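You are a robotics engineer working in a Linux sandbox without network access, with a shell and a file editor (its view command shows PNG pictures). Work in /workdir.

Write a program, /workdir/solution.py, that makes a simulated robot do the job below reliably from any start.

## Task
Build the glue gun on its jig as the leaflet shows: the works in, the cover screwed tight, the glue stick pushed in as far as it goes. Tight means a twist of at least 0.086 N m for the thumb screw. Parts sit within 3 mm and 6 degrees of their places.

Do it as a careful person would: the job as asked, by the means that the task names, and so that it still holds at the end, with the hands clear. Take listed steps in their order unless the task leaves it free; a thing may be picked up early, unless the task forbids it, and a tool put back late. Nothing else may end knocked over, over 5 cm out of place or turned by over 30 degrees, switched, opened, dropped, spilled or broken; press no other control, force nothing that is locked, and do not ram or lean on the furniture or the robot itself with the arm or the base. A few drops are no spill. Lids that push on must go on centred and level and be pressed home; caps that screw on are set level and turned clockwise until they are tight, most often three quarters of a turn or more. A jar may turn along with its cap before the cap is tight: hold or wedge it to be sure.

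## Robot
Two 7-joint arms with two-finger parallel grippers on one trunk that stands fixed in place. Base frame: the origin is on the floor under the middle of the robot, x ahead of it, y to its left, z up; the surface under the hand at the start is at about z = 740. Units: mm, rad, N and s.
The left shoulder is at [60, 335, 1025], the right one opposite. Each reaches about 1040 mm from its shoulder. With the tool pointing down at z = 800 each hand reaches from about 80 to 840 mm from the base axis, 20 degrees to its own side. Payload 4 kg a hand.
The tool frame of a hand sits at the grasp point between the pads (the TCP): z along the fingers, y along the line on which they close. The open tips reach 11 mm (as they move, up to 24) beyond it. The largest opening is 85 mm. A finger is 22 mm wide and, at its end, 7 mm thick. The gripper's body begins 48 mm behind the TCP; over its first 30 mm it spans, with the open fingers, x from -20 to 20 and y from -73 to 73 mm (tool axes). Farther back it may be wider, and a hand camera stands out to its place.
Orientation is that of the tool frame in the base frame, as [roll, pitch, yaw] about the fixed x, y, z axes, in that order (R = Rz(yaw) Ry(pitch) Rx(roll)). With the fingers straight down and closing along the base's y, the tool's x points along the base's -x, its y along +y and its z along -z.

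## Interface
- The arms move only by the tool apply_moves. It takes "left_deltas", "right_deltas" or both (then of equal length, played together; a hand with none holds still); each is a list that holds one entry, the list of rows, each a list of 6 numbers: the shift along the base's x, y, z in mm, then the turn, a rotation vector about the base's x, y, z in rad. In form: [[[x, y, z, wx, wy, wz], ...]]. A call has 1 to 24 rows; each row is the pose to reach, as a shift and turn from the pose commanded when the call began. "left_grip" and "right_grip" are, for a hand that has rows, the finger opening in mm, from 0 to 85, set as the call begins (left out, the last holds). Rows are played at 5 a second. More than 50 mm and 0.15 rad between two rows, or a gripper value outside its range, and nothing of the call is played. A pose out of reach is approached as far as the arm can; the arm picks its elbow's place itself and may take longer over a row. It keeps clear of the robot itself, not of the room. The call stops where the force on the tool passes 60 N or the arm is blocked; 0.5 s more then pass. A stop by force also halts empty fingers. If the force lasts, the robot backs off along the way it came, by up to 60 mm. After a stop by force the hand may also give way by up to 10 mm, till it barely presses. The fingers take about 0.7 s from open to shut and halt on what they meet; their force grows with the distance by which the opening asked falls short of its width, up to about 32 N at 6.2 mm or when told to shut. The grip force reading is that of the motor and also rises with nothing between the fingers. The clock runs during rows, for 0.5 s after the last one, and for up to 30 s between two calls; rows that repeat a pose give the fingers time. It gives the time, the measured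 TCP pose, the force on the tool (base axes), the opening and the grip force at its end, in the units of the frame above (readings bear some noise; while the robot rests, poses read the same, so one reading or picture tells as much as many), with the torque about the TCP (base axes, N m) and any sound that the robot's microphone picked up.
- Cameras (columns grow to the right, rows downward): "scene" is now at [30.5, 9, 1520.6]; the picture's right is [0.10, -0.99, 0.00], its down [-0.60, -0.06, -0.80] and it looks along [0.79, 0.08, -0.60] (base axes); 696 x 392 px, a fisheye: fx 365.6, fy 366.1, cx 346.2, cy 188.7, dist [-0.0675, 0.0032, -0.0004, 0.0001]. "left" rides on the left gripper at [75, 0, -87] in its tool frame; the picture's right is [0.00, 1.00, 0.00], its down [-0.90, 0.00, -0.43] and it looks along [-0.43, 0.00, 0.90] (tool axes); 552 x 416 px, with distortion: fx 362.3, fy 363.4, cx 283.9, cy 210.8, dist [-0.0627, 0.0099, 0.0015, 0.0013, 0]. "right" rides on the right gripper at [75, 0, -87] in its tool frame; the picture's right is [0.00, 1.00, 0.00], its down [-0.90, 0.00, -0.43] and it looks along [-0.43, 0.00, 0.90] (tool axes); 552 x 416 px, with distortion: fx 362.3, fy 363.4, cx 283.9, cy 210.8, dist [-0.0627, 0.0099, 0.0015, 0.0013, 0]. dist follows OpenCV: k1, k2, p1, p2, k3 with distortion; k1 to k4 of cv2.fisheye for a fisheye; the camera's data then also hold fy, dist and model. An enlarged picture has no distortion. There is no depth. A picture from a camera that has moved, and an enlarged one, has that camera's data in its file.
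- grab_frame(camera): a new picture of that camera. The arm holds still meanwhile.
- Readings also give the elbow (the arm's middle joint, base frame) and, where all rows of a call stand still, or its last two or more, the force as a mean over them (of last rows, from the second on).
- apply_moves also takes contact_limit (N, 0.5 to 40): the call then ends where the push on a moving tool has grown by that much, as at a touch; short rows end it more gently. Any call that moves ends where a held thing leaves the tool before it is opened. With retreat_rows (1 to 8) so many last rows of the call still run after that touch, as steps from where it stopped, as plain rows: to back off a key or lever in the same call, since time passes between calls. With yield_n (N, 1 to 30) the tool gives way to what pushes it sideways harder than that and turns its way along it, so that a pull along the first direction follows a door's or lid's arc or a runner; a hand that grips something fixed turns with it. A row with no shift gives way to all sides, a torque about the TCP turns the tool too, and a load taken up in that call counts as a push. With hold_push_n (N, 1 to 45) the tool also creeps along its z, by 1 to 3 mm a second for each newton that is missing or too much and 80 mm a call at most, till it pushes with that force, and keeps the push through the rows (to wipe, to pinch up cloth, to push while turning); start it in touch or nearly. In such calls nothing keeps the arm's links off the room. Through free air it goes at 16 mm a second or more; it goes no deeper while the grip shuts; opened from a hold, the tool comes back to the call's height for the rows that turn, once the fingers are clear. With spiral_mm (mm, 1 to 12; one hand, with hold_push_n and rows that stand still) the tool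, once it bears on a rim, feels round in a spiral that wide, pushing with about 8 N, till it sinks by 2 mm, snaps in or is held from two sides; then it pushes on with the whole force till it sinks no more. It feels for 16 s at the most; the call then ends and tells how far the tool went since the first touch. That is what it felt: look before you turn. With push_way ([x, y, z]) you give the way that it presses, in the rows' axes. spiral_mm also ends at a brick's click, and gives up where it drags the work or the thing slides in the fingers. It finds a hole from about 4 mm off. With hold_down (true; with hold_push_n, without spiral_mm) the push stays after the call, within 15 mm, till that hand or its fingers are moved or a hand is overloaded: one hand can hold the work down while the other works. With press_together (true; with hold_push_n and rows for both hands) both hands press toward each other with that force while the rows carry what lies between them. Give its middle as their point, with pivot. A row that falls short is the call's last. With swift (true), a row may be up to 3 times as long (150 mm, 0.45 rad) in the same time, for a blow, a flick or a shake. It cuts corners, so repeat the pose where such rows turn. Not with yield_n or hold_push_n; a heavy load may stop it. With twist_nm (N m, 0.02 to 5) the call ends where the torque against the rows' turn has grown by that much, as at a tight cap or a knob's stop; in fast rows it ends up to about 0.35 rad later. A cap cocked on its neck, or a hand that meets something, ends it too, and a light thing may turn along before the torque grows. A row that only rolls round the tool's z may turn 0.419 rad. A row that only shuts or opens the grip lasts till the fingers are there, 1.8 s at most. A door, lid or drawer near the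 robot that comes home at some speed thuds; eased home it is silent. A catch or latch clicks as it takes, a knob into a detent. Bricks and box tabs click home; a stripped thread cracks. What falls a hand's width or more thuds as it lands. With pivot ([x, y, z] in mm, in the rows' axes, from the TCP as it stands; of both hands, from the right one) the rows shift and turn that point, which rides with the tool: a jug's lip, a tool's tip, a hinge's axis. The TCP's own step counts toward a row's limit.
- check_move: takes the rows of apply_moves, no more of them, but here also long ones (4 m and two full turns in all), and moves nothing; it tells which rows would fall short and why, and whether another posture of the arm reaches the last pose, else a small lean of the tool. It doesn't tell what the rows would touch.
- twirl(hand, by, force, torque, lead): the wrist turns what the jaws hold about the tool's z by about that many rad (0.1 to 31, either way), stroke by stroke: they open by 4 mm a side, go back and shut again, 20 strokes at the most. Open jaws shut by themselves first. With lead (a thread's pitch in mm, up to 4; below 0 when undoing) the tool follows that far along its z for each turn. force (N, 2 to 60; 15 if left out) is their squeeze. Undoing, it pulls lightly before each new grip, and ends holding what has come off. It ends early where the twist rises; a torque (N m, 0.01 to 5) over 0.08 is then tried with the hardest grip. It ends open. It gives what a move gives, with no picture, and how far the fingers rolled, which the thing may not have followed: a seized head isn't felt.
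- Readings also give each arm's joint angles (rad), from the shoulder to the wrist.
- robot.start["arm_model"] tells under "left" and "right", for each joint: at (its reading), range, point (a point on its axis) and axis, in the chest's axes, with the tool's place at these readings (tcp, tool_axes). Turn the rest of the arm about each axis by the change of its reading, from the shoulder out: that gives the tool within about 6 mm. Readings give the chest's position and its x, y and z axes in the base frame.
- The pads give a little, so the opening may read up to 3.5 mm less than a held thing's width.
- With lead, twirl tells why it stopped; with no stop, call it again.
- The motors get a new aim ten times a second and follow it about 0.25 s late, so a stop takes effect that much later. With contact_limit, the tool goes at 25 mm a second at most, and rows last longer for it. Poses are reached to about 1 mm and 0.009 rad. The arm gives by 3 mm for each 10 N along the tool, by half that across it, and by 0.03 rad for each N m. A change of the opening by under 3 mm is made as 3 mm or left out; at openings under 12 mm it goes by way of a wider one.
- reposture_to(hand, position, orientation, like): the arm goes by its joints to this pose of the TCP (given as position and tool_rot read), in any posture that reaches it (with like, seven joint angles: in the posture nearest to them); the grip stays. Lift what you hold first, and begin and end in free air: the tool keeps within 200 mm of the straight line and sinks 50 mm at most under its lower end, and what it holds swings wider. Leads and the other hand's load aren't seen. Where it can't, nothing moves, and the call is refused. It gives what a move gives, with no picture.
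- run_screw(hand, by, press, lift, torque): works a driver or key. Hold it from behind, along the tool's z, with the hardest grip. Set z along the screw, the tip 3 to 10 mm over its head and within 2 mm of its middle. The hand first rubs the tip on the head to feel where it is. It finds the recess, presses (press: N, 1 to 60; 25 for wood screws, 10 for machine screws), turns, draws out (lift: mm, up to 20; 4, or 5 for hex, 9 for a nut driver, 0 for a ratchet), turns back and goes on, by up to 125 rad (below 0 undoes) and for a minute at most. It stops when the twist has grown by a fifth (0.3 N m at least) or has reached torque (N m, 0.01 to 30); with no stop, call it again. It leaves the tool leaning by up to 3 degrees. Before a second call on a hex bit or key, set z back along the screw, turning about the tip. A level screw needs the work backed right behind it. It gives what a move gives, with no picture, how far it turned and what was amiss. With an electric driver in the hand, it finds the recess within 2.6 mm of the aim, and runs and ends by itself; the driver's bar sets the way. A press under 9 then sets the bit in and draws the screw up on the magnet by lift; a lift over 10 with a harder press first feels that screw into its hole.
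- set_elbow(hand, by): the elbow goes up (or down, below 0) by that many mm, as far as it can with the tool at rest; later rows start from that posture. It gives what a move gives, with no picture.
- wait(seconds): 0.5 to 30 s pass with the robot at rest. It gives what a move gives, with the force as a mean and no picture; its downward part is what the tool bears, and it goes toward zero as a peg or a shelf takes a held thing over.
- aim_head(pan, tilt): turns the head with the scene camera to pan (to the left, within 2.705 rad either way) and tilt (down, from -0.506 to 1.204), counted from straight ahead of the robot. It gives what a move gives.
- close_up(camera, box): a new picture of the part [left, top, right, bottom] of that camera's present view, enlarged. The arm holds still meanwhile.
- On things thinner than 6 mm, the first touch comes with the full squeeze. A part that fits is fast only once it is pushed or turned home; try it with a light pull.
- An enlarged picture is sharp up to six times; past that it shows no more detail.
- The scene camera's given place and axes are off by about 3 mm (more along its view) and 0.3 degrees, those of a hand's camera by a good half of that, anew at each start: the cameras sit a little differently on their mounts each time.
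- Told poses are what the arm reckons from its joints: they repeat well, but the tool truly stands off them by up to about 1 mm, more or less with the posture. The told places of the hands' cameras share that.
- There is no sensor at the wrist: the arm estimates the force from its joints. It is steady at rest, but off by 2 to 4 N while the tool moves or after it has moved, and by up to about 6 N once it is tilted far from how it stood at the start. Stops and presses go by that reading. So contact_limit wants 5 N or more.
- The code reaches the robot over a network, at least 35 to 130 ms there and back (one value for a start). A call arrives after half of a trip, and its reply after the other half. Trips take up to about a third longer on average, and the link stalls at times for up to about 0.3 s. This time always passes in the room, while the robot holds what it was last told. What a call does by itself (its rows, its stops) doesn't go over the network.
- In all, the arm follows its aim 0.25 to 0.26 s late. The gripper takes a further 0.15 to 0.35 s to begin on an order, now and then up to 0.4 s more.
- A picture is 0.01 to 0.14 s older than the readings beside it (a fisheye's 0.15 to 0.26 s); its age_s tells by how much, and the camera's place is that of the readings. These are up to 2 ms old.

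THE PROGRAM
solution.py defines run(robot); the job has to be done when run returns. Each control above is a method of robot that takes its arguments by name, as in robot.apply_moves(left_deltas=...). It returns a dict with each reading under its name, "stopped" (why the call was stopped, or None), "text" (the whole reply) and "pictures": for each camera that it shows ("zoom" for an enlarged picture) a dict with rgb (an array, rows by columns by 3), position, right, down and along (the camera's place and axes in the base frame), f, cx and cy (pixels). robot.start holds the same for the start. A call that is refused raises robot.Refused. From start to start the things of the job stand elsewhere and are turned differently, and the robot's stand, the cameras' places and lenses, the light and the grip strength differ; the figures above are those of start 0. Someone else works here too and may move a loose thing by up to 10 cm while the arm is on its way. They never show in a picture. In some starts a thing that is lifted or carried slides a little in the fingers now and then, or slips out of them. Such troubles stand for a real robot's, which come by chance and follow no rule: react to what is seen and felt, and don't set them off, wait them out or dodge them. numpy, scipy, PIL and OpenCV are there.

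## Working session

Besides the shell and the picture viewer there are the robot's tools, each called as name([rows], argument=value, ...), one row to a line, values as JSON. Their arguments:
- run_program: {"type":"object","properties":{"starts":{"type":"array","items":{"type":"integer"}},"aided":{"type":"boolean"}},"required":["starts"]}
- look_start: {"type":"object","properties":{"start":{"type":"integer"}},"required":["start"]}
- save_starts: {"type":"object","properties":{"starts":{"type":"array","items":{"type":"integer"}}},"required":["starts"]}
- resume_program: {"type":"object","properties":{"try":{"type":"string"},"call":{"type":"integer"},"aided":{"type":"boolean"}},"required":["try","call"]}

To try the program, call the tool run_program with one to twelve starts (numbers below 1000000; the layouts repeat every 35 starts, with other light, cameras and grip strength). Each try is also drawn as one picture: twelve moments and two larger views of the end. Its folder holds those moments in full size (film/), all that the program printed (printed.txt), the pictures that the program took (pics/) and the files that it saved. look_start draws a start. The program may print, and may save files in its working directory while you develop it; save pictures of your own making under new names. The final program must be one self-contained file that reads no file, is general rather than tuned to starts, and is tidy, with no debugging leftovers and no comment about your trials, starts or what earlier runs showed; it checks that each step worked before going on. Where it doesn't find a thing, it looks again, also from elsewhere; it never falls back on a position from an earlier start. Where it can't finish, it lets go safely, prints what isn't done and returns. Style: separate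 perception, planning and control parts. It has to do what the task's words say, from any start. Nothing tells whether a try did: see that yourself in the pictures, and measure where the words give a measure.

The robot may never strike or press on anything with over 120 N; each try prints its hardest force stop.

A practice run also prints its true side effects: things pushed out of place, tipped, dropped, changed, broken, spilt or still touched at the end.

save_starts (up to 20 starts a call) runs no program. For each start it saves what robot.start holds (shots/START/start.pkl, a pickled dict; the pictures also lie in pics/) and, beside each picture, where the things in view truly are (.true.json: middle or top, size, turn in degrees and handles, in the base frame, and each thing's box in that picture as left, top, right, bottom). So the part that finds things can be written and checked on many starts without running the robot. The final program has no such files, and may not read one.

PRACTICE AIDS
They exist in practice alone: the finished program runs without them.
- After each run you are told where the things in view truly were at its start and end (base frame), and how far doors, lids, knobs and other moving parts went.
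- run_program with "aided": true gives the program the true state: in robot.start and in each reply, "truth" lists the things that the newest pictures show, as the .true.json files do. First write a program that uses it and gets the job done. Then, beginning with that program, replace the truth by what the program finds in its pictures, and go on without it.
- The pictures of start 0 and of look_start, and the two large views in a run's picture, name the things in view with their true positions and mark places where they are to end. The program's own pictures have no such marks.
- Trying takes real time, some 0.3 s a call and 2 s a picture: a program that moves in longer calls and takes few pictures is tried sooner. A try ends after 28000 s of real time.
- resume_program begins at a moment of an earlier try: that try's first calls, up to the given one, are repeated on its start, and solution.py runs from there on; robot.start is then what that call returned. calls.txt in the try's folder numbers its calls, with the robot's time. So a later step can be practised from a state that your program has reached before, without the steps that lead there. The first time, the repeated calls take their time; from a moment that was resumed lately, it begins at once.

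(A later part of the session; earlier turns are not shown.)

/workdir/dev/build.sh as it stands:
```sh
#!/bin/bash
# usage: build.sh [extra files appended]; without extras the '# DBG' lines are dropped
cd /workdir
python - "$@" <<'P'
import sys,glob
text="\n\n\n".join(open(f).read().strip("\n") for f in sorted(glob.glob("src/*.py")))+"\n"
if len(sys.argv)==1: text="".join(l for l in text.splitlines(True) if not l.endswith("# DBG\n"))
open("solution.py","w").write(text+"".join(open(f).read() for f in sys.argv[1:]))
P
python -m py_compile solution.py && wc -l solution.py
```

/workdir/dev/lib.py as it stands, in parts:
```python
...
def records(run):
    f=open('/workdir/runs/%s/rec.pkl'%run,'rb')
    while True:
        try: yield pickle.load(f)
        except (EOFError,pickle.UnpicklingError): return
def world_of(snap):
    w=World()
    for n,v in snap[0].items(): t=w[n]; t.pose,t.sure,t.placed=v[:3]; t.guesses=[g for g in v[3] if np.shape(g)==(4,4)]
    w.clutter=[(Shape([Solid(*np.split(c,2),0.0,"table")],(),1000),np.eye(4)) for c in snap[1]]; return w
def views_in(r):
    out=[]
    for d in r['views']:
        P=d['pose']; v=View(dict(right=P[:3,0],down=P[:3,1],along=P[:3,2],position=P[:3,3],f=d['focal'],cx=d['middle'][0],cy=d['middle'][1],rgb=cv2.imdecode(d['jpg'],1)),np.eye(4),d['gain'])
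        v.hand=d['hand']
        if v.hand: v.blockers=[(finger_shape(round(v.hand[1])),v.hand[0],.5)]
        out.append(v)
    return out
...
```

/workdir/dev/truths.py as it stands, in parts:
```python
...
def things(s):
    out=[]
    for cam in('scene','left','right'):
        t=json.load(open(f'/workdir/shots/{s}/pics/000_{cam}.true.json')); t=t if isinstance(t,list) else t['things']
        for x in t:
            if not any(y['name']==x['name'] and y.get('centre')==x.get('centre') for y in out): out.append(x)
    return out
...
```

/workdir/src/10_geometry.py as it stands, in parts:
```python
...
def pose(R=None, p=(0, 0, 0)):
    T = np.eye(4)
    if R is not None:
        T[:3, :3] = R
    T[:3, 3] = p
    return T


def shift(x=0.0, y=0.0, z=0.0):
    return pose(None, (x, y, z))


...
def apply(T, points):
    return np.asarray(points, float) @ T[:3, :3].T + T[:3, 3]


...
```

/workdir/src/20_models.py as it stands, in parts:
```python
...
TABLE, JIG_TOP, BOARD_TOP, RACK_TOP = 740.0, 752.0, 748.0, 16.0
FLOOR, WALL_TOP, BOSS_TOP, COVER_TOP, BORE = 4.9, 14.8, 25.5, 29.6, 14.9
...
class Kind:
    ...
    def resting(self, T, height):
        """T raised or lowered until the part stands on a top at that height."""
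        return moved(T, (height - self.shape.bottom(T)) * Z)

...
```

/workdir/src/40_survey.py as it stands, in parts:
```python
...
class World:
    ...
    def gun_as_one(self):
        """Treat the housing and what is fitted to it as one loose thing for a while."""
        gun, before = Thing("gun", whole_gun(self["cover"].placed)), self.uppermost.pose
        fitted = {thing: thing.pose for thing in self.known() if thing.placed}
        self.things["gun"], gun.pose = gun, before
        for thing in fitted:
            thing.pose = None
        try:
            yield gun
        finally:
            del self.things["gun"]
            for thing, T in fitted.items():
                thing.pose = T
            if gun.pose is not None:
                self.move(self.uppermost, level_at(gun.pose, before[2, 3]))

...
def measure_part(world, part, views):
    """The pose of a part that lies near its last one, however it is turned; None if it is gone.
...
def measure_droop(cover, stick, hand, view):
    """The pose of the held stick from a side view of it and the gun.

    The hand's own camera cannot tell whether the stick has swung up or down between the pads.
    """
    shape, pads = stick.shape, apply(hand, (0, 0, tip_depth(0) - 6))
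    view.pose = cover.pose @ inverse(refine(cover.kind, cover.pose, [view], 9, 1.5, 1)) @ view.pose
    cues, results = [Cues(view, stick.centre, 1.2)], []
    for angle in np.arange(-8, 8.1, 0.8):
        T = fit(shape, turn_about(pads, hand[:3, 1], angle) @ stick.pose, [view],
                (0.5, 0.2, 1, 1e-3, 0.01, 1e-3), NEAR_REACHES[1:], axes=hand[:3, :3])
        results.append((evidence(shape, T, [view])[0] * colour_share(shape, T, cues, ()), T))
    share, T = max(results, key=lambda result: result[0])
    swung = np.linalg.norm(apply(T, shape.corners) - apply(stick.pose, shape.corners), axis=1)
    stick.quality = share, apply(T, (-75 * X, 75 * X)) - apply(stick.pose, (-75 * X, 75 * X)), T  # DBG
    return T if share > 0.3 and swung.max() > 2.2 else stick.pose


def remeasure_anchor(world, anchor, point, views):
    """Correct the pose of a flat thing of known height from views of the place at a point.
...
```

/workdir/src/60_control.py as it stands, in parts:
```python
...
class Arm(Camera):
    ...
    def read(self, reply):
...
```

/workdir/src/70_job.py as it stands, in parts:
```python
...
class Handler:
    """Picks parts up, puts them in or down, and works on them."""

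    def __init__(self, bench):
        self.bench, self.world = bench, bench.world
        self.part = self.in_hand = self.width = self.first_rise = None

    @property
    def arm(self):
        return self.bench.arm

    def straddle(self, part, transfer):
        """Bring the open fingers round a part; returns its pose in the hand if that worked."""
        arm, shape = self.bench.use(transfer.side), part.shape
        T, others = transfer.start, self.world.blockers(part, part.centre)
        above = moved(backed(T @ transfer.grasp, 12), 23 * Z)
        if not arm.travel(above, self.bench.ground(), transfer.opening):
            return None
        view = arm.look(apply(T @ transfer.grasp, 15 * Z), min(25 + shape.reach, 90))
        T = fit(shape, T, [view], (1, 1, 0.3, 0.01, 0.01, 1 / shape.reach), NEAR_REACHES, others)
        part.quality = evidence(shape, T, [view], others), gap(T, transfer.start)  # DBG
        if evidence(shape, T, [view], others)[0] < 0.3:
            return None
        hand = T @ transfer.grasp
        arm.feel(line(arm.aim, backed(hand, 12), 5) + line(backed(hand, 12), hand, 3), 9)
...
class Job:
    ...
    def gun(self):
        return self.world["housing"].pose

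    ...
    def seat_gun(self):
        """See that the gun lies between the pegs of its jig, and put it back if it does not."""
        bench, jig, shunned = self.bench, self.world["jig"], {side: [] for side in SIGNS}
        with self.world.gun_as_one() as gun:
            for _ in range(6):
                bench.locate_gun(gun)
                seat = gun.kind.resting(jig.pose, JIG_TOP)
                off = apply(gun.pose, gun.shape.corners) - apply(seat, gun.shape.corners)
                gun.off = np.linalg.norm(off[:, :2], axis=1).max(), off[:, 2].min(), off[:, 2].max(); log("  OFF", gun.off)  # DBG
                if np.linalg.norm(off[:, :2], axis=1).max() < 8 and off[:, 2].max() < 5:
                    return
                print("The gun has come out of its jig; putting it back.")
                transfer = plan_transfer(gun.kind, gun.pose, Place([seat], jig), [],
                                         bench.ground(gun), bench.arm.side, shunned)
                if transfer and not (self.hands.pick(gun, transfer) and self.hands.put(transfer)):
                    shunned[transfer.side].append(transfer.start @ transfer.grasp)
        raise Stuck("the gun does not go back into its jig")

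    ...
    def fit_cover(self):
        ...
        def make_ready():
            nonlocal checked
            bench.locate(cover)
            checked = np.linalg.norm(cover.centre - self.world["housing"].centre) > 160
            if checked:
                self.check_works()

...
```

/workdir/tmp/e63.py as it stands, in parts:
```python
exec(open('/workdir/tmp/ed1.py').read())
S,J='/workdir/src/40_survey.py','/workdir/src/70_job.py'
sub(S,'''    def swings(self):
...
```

View /workdir/tmp/a.png

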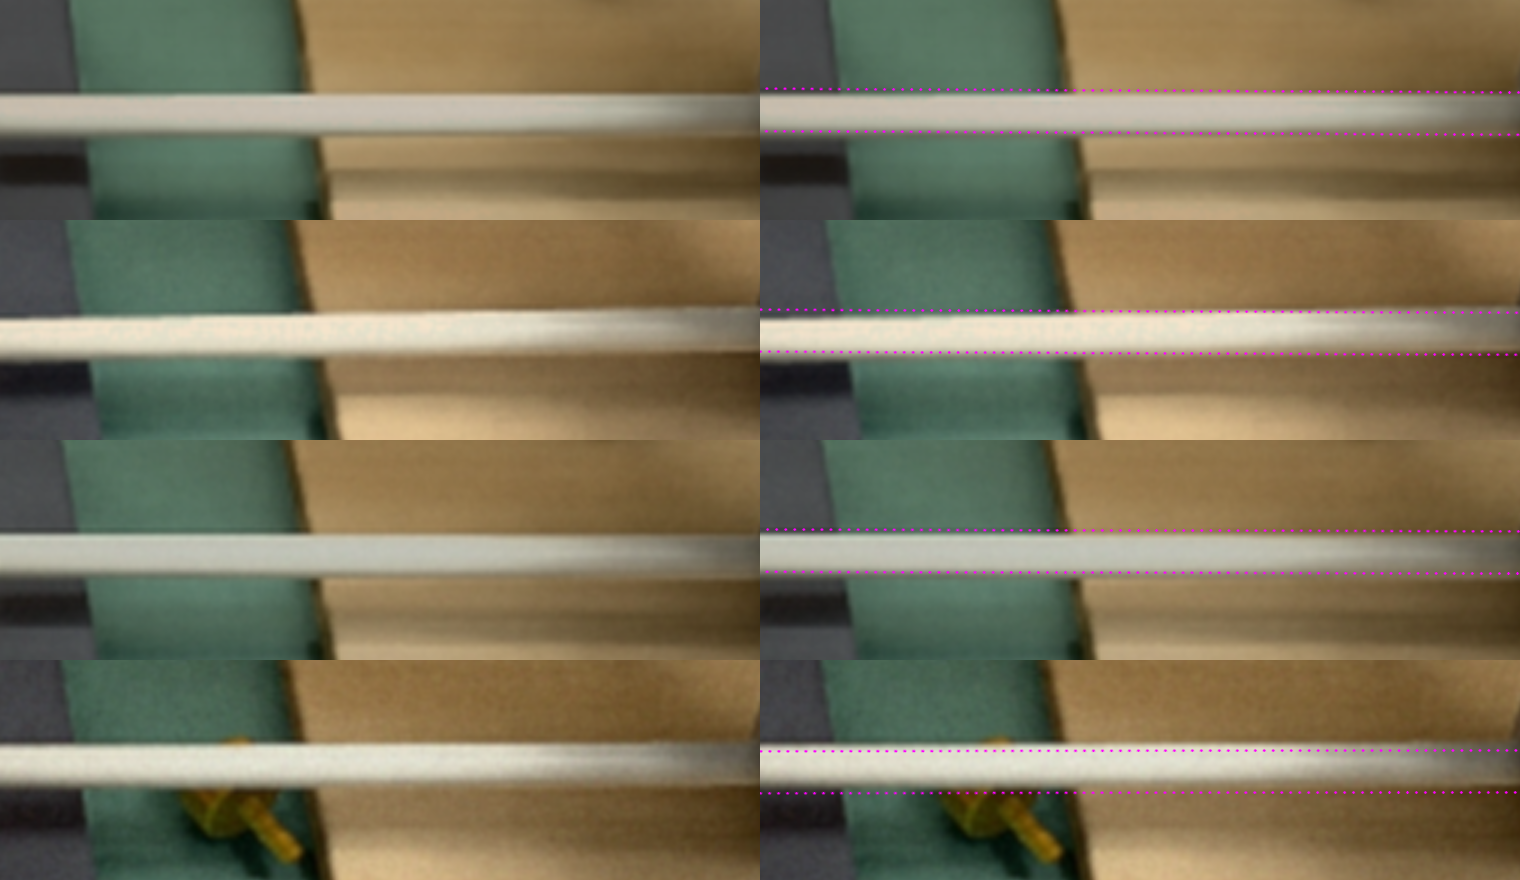

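```bash
cd /workdir && python - <<'E'
p='src/40_survey.py'; s=open(p).read()
def rep(a,b):
    global s
    assert s.count(a)==1,a; s=s.replace(a,b)
rep("share > 0.3 and swung.max() > 2.2","share > 0.28 and swung.max() > 3.2")
rep('self.things["gun"], gun.pose = gun, before','self.things["gun"], gun.pose, gun.sure = gun, before, True')
rep('''    @property
    def middle(self):
''','''    @property
    def cover_in_the_way(self):
        """Whether the cover lies loose where it may hide the housing."""
        cover = self["cover"]
        loose = cover.pose is not None and not cover.placed
        return loose and np.linalg.norm(cover.centre - self["housing"].centre) < 160

    @property
    def middle(self):
''')
open(p,'w').write(s)
p='src/70_job.py'; s=open(p).read()
rep('checked = np.linalg.norm(cover.centre - self.world["housing"].centre) > 160','checked = not self.world.cover_in_the_way')
rep('''        with self.world.gun_as_one() as gun:
''','''        if self.world.cover_in_the_way:
            return
        with self.world.gun_as_one() as gun:
''')
open(p,'w').write(s)
E
grep -h "measure gun" runs/06[68]*/log.txt | awk '{print $5,$6,$7}' | sort | tr '\n' ';'; echo; ls runs/*/rec.pkl | sed 's/_start.*//' | uniq -c | tail -8; nproc
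cat > dev/z3.py <<'E'
exec(open('/workdir/dev/lib.py').read())
from multiprocessing import Pool
cv2.setNumThreads(1)
def one(run):
    out=[]; last={}
    for r in records(run):
        if r['what']=='part' and r['name'] in('cover','stick'): last[r['name']]=r
    for name,r in last.items():
        w=world_of(r['world']); vs=views_in(r)
        if np.linalg.norm(w[name].centre-w['housing'].centre)>120: continue
        if name=='cover': w['cover'].pose,w['cover'].placed=w['housing'].pose@shift(z=COVER_TOP),True
        with w.gun_as_one() as gun:
            remeasure_anchor(w,w['jig'],gun.centre,vs); T=measure_part(w,gun,vs)
            if T is None: out.append((run,name,'NOTFOUND',np.round(gun.quality,2))); continue
            off=apply(T,gun.shape.corners)-apply(gun.kind.resting(w['jig'].pose,JIG_TOP),gun.shape.corners)
            out.append((run,name,np.round(gun.quality[:2],2),round(np.linalg.norm(off[:,:2],axis=1).max(),1),round(off[:,2].max(),1)))
    return out
runs=[p.split('/')[-2] for p in sorted(glob.glob('/workdir/runs/05*/rec.pkl')+glob.glob('/workdir/runs/06[0-2]*/rec.pkl')) if os.path.getsize(p)>2e7][-24:]
with Pool(8) as p:
    for o in p.imap(one,runs):
        for l in o: print(*l,flush=True)
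E
OMP_NUM_THREADS=1 timeout 240 python dev/z3.py
```

```text
NOTFOUND (0.34 0.38;ok (0.55 0.68;ok (0.64 0.38;ok (0.65 0.52;ok (0.67 0.43;ok (0.67 0.46;ok (0.67 0.69;ok (0.68 0.47;ok (0.68 0.52;ok (0.68 0.53;ok (0.69 0.42;ok (0.69 0.49;ok (0.70 0.65;ok (0.70 0.79;ok (0.70 0.80;ok (0.71 0.38;ok (0.71 0.44;ok (0.72 0.38;ok (0.72 0.51;ok (0.72 0.52;ok (0.73 0.41;ok (0.73 0.43;ok (0.73 0.59;ok (0.73 0.61;ok (0.73 0.63;ok (0.73 0.73;ok (0.73 0.76;ok (0.73 0.76;ok (0.74 0.41;ok (0.74 0.54;ok (0.74 0.58;ok (0.74 0.63;ok (0.75 0.41;ok (0.75 0.52;ok (0.75 0.53;ok (0.75 0.60;ok (0.75 0.77;ok (0.76 0.72;ok (0.76 0.77;ok (0.77 0.88;
     12 runs/056
      1 runs/057
     12 runs/058
     12 runs/059
      1 runs/061
      1 runs/062
      8 runs/066
     10 runs/068
2
058_start125 cover [0.73 0.77] 0.7 0.8
058_start125 stick [0.69 0.99] 1.4 1.0
058_start127 cover [0.76 0.68] 0.5 1.0
058_start127 stick [0.72 0.83] 1.8 1.4
058_start140 cover [0.61 0.58] 3.1 2.9
058_start140 stick [0.69 0.75] 2.2 1.9
058_start142 cover [0.76 0.72] 0.4 0.8
058_start142 stick [0.71 0.92] 1.3 0.8
058_start143 cover [0.73 0.83] 1.2 0.7
058_start144 cover [0.71 0.61] 1.1 0.6
058_start144 stick [0.66 0.91] 2.4 0.6
058_start145 cover [0.66 0.7 ] 1.1 0.7
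058_start145 stick [0.66 0.97] 1.4 0.6
058_start146 cover [0.75 0.86] 0.8 0.7
058_start147 cover [0.74 0.8 ] 1.6 0.7
058_start159 cover [0.61 0.68] 1.9 0.6
058_start159 stick [0.71 1.05] 2.1 -0.3
058_start194 cover [0.62 0.69] 1.0 1.4
058_start229 cover [0.75 0.78] 0.9 0.7
058_start229 stick [0.72 0.99] 2.1 -0.1
059_start143 cover [0.71 0.81] 0.4 0.9
059_start143 stick [0.7  1.09] 1.0 0.8
059_start146 cover [0.78 0.84] 0.7 0.7
059_start146 stick [0.71 1.14] 1.9 0.7
059_start149 cover [0.73 0.99] 1.7 0.6
059_start149 stick [0.7  1.18] 1.2 0.6
059_start150 cover [0.76 0.58] 0.8 0.8
059_start150 stick [0.62 0.83] 1.6 1.2
059_start151 cover [0.75 0.9 ] 0.8 0.9
059_start151 stick [0.74 1.18] 2.3 0.7
059_start152 cover [0.72 0.73] 1.4 0.9
059_start152 stick [0.68 1.03] 1.3 1.0
059_start153 cover [0.73 0.78] 1.3 0.7
059_start153 stick [0.7  1.08] 0.8 0.6
059_start154 cover [0.72 0.69] 0.3 0.5
059_start154 stick [0.63 0.99] 2.4 -0.0
059_start155 cover [0.69 0.97] 1.2 0.6
059_start155 stick [0.72 1.18] 1.1 0.7
059_start157 cover [0.73 0.71] 1.7 0.8
059_start157 stick [0.69 1.  ] 1.8 0.7
059_start158 cover [0.65 0.77] 1.0 0.4
059_start158 stick [0.65 1.03] 2.1 0.8
059_start161 cover [0.72 0.58] 1.4 0.7
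059_start161 stick [0.69 0.77] 2.2 -0.1
```

```bash
cd /workdir && dev/build.sh && awk 'length>100{print FILENAME": "FNR}' solution.py; grep -nE "DBG|log\(|open\(|pickle|truth|print\(" solution.py; python - <<'E'
import ast,re,builtins
src=open('solution.py').read(); t=ast.parse(src)
names=set()
for n in ast.walk(t):
    if isinstance(n,(ast.FunctionDef,ast.ClassDef)): names.add(n.name)
    if isinstance(n,(ast.Import,ast.ImportFrom)): names|={(a.asname or a.name) for a in n.names}
    if isinstance(n,ast.Name) and isinstance(n.ctx,ast.Store): names.add(n.id)
    if isinstance(n,ast.Attribute) and isinstance(n.ctx,ast.Store): names.add(n.attr)
    if isinstance(n,ast.arg): names.add(n.arg)
    if isinstance(n,ast.ExceptHandler) and n.name: names.add(n.name)
print('unused',[n for n in names if len(re.findall(r'\b%s\b'%re.escape(n),src))<2])
print('undefined',{n.id for n in ast.walk(t) if isinstance(n,ast.Name)}-names-set(dir(builtins)))
E
sed -n 1,32p solution.py; grep -nE "^\s*#" solution.py | grep -v "=====" ; cp solution.py old/solution_069.py; rm -rf old/src_069; cp -r src old/src_069
```

```text
2744 solution.py
759:    red, green, blue = np.moveaxis(np.log(light + 0.004), -1, 0)
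931:            inner, outer = np.log(view.sample(view.light, rings) + 0.004)
1410:    tone = np.log(view.sample(view.light, points) + 0.01)
1583:    fingerprint = (kind.symmetries[:, None] @ poses * np.log(np.arange(2, 18)).reshape(4, 4))
2269:            print(f"The {self.part.name} has slipped out of the fingers; looking for it.")
2578:                print("The gun has come out of its jig; putting it back.")
2735:                print(f"Stopped: {trouble}. Not done:", ", ".join(name for name, _ in steps[done:]))
2739:            print(f"Stopped: {trouble}. Not done: the last check of the trigger")
unused ['__getitem__']
undefined set()
"""Builds the cordless glue gun on its jig, step by step as the leaflet shows.

The file has these parts: geometry, the models of the things, perception, planning, control
and the job. Things are found and measured by fitting the edges of their models to pictures.
"""

import itertools
from collections import Counter, namedtuple
from contextlib import contextmanager, suppress
from functools import cached_property, lru_cache, partial

import cv2
import numpy as np
from numpy.lib.stride_tricks import sliding_window_view
from scipy.ndimage import gaussian_filter, gaussian_filter1d, maximum_filter
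from scipy.spatial import ConvexHull
from scipy.spatial.transform import Rotation
from scipy.special import expit


# ======================================================================================
# Geometry: poses are 4x4 matrices, lengths are in mm
# ======================================================================================

X, Y, Z = np.eye(3)


def unit(v):
    v = np.asarray(v, float)
    return v / (np.linalg.norm(v, axis=-1, keepdims=True) + 1e-12)


22:# Geometry: poses are 4x4 matrices, lengths are in mm
289:# Models. The gun's frame: x to the rear, y away from the handle, z up from the jig
305:# x, y, turn, length, width, height of the side ribs, height of the end ribs
420:# Two opposite faces: frame's y runs from one to the other; patch is their half size in x and z.
421:# What the pads cover of it should lie inset from their edges, and be spread widely enough.
515:# The bored blocks are nearly cubes: these turns hardly change their outline.
522:# How a part goes in: the heights over its seat below which it is in, below which it has caught
523:# the opening, and at which it is free; how far off it may be to go in, and to be caught.
593:# Perception: pictures, and fitting models to them
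734:# The ranges of each colour's redness, yellowness and lightness (logarithms, white-balanced).
951:# Perception: where the things are
1421:# Planning: postures, clearances, grasps, transfers and routes
1622:# A place: poses that a held part must reach, the thing they are tied to, the arms that may serve,
1623:# and the poses into which the part tips once it is let go, if it does.
1625:# The part lies at start; the hand holds it by grasp (in its frame) and takes it to end.
1768:# The hand turns a screw about its upright axis through sweep degrees, beginning at the pose first.
1854:# Control: the cameras and the arms
2036:# The job: looking
2205:# The job: handling
2509:# The job: its steps
```

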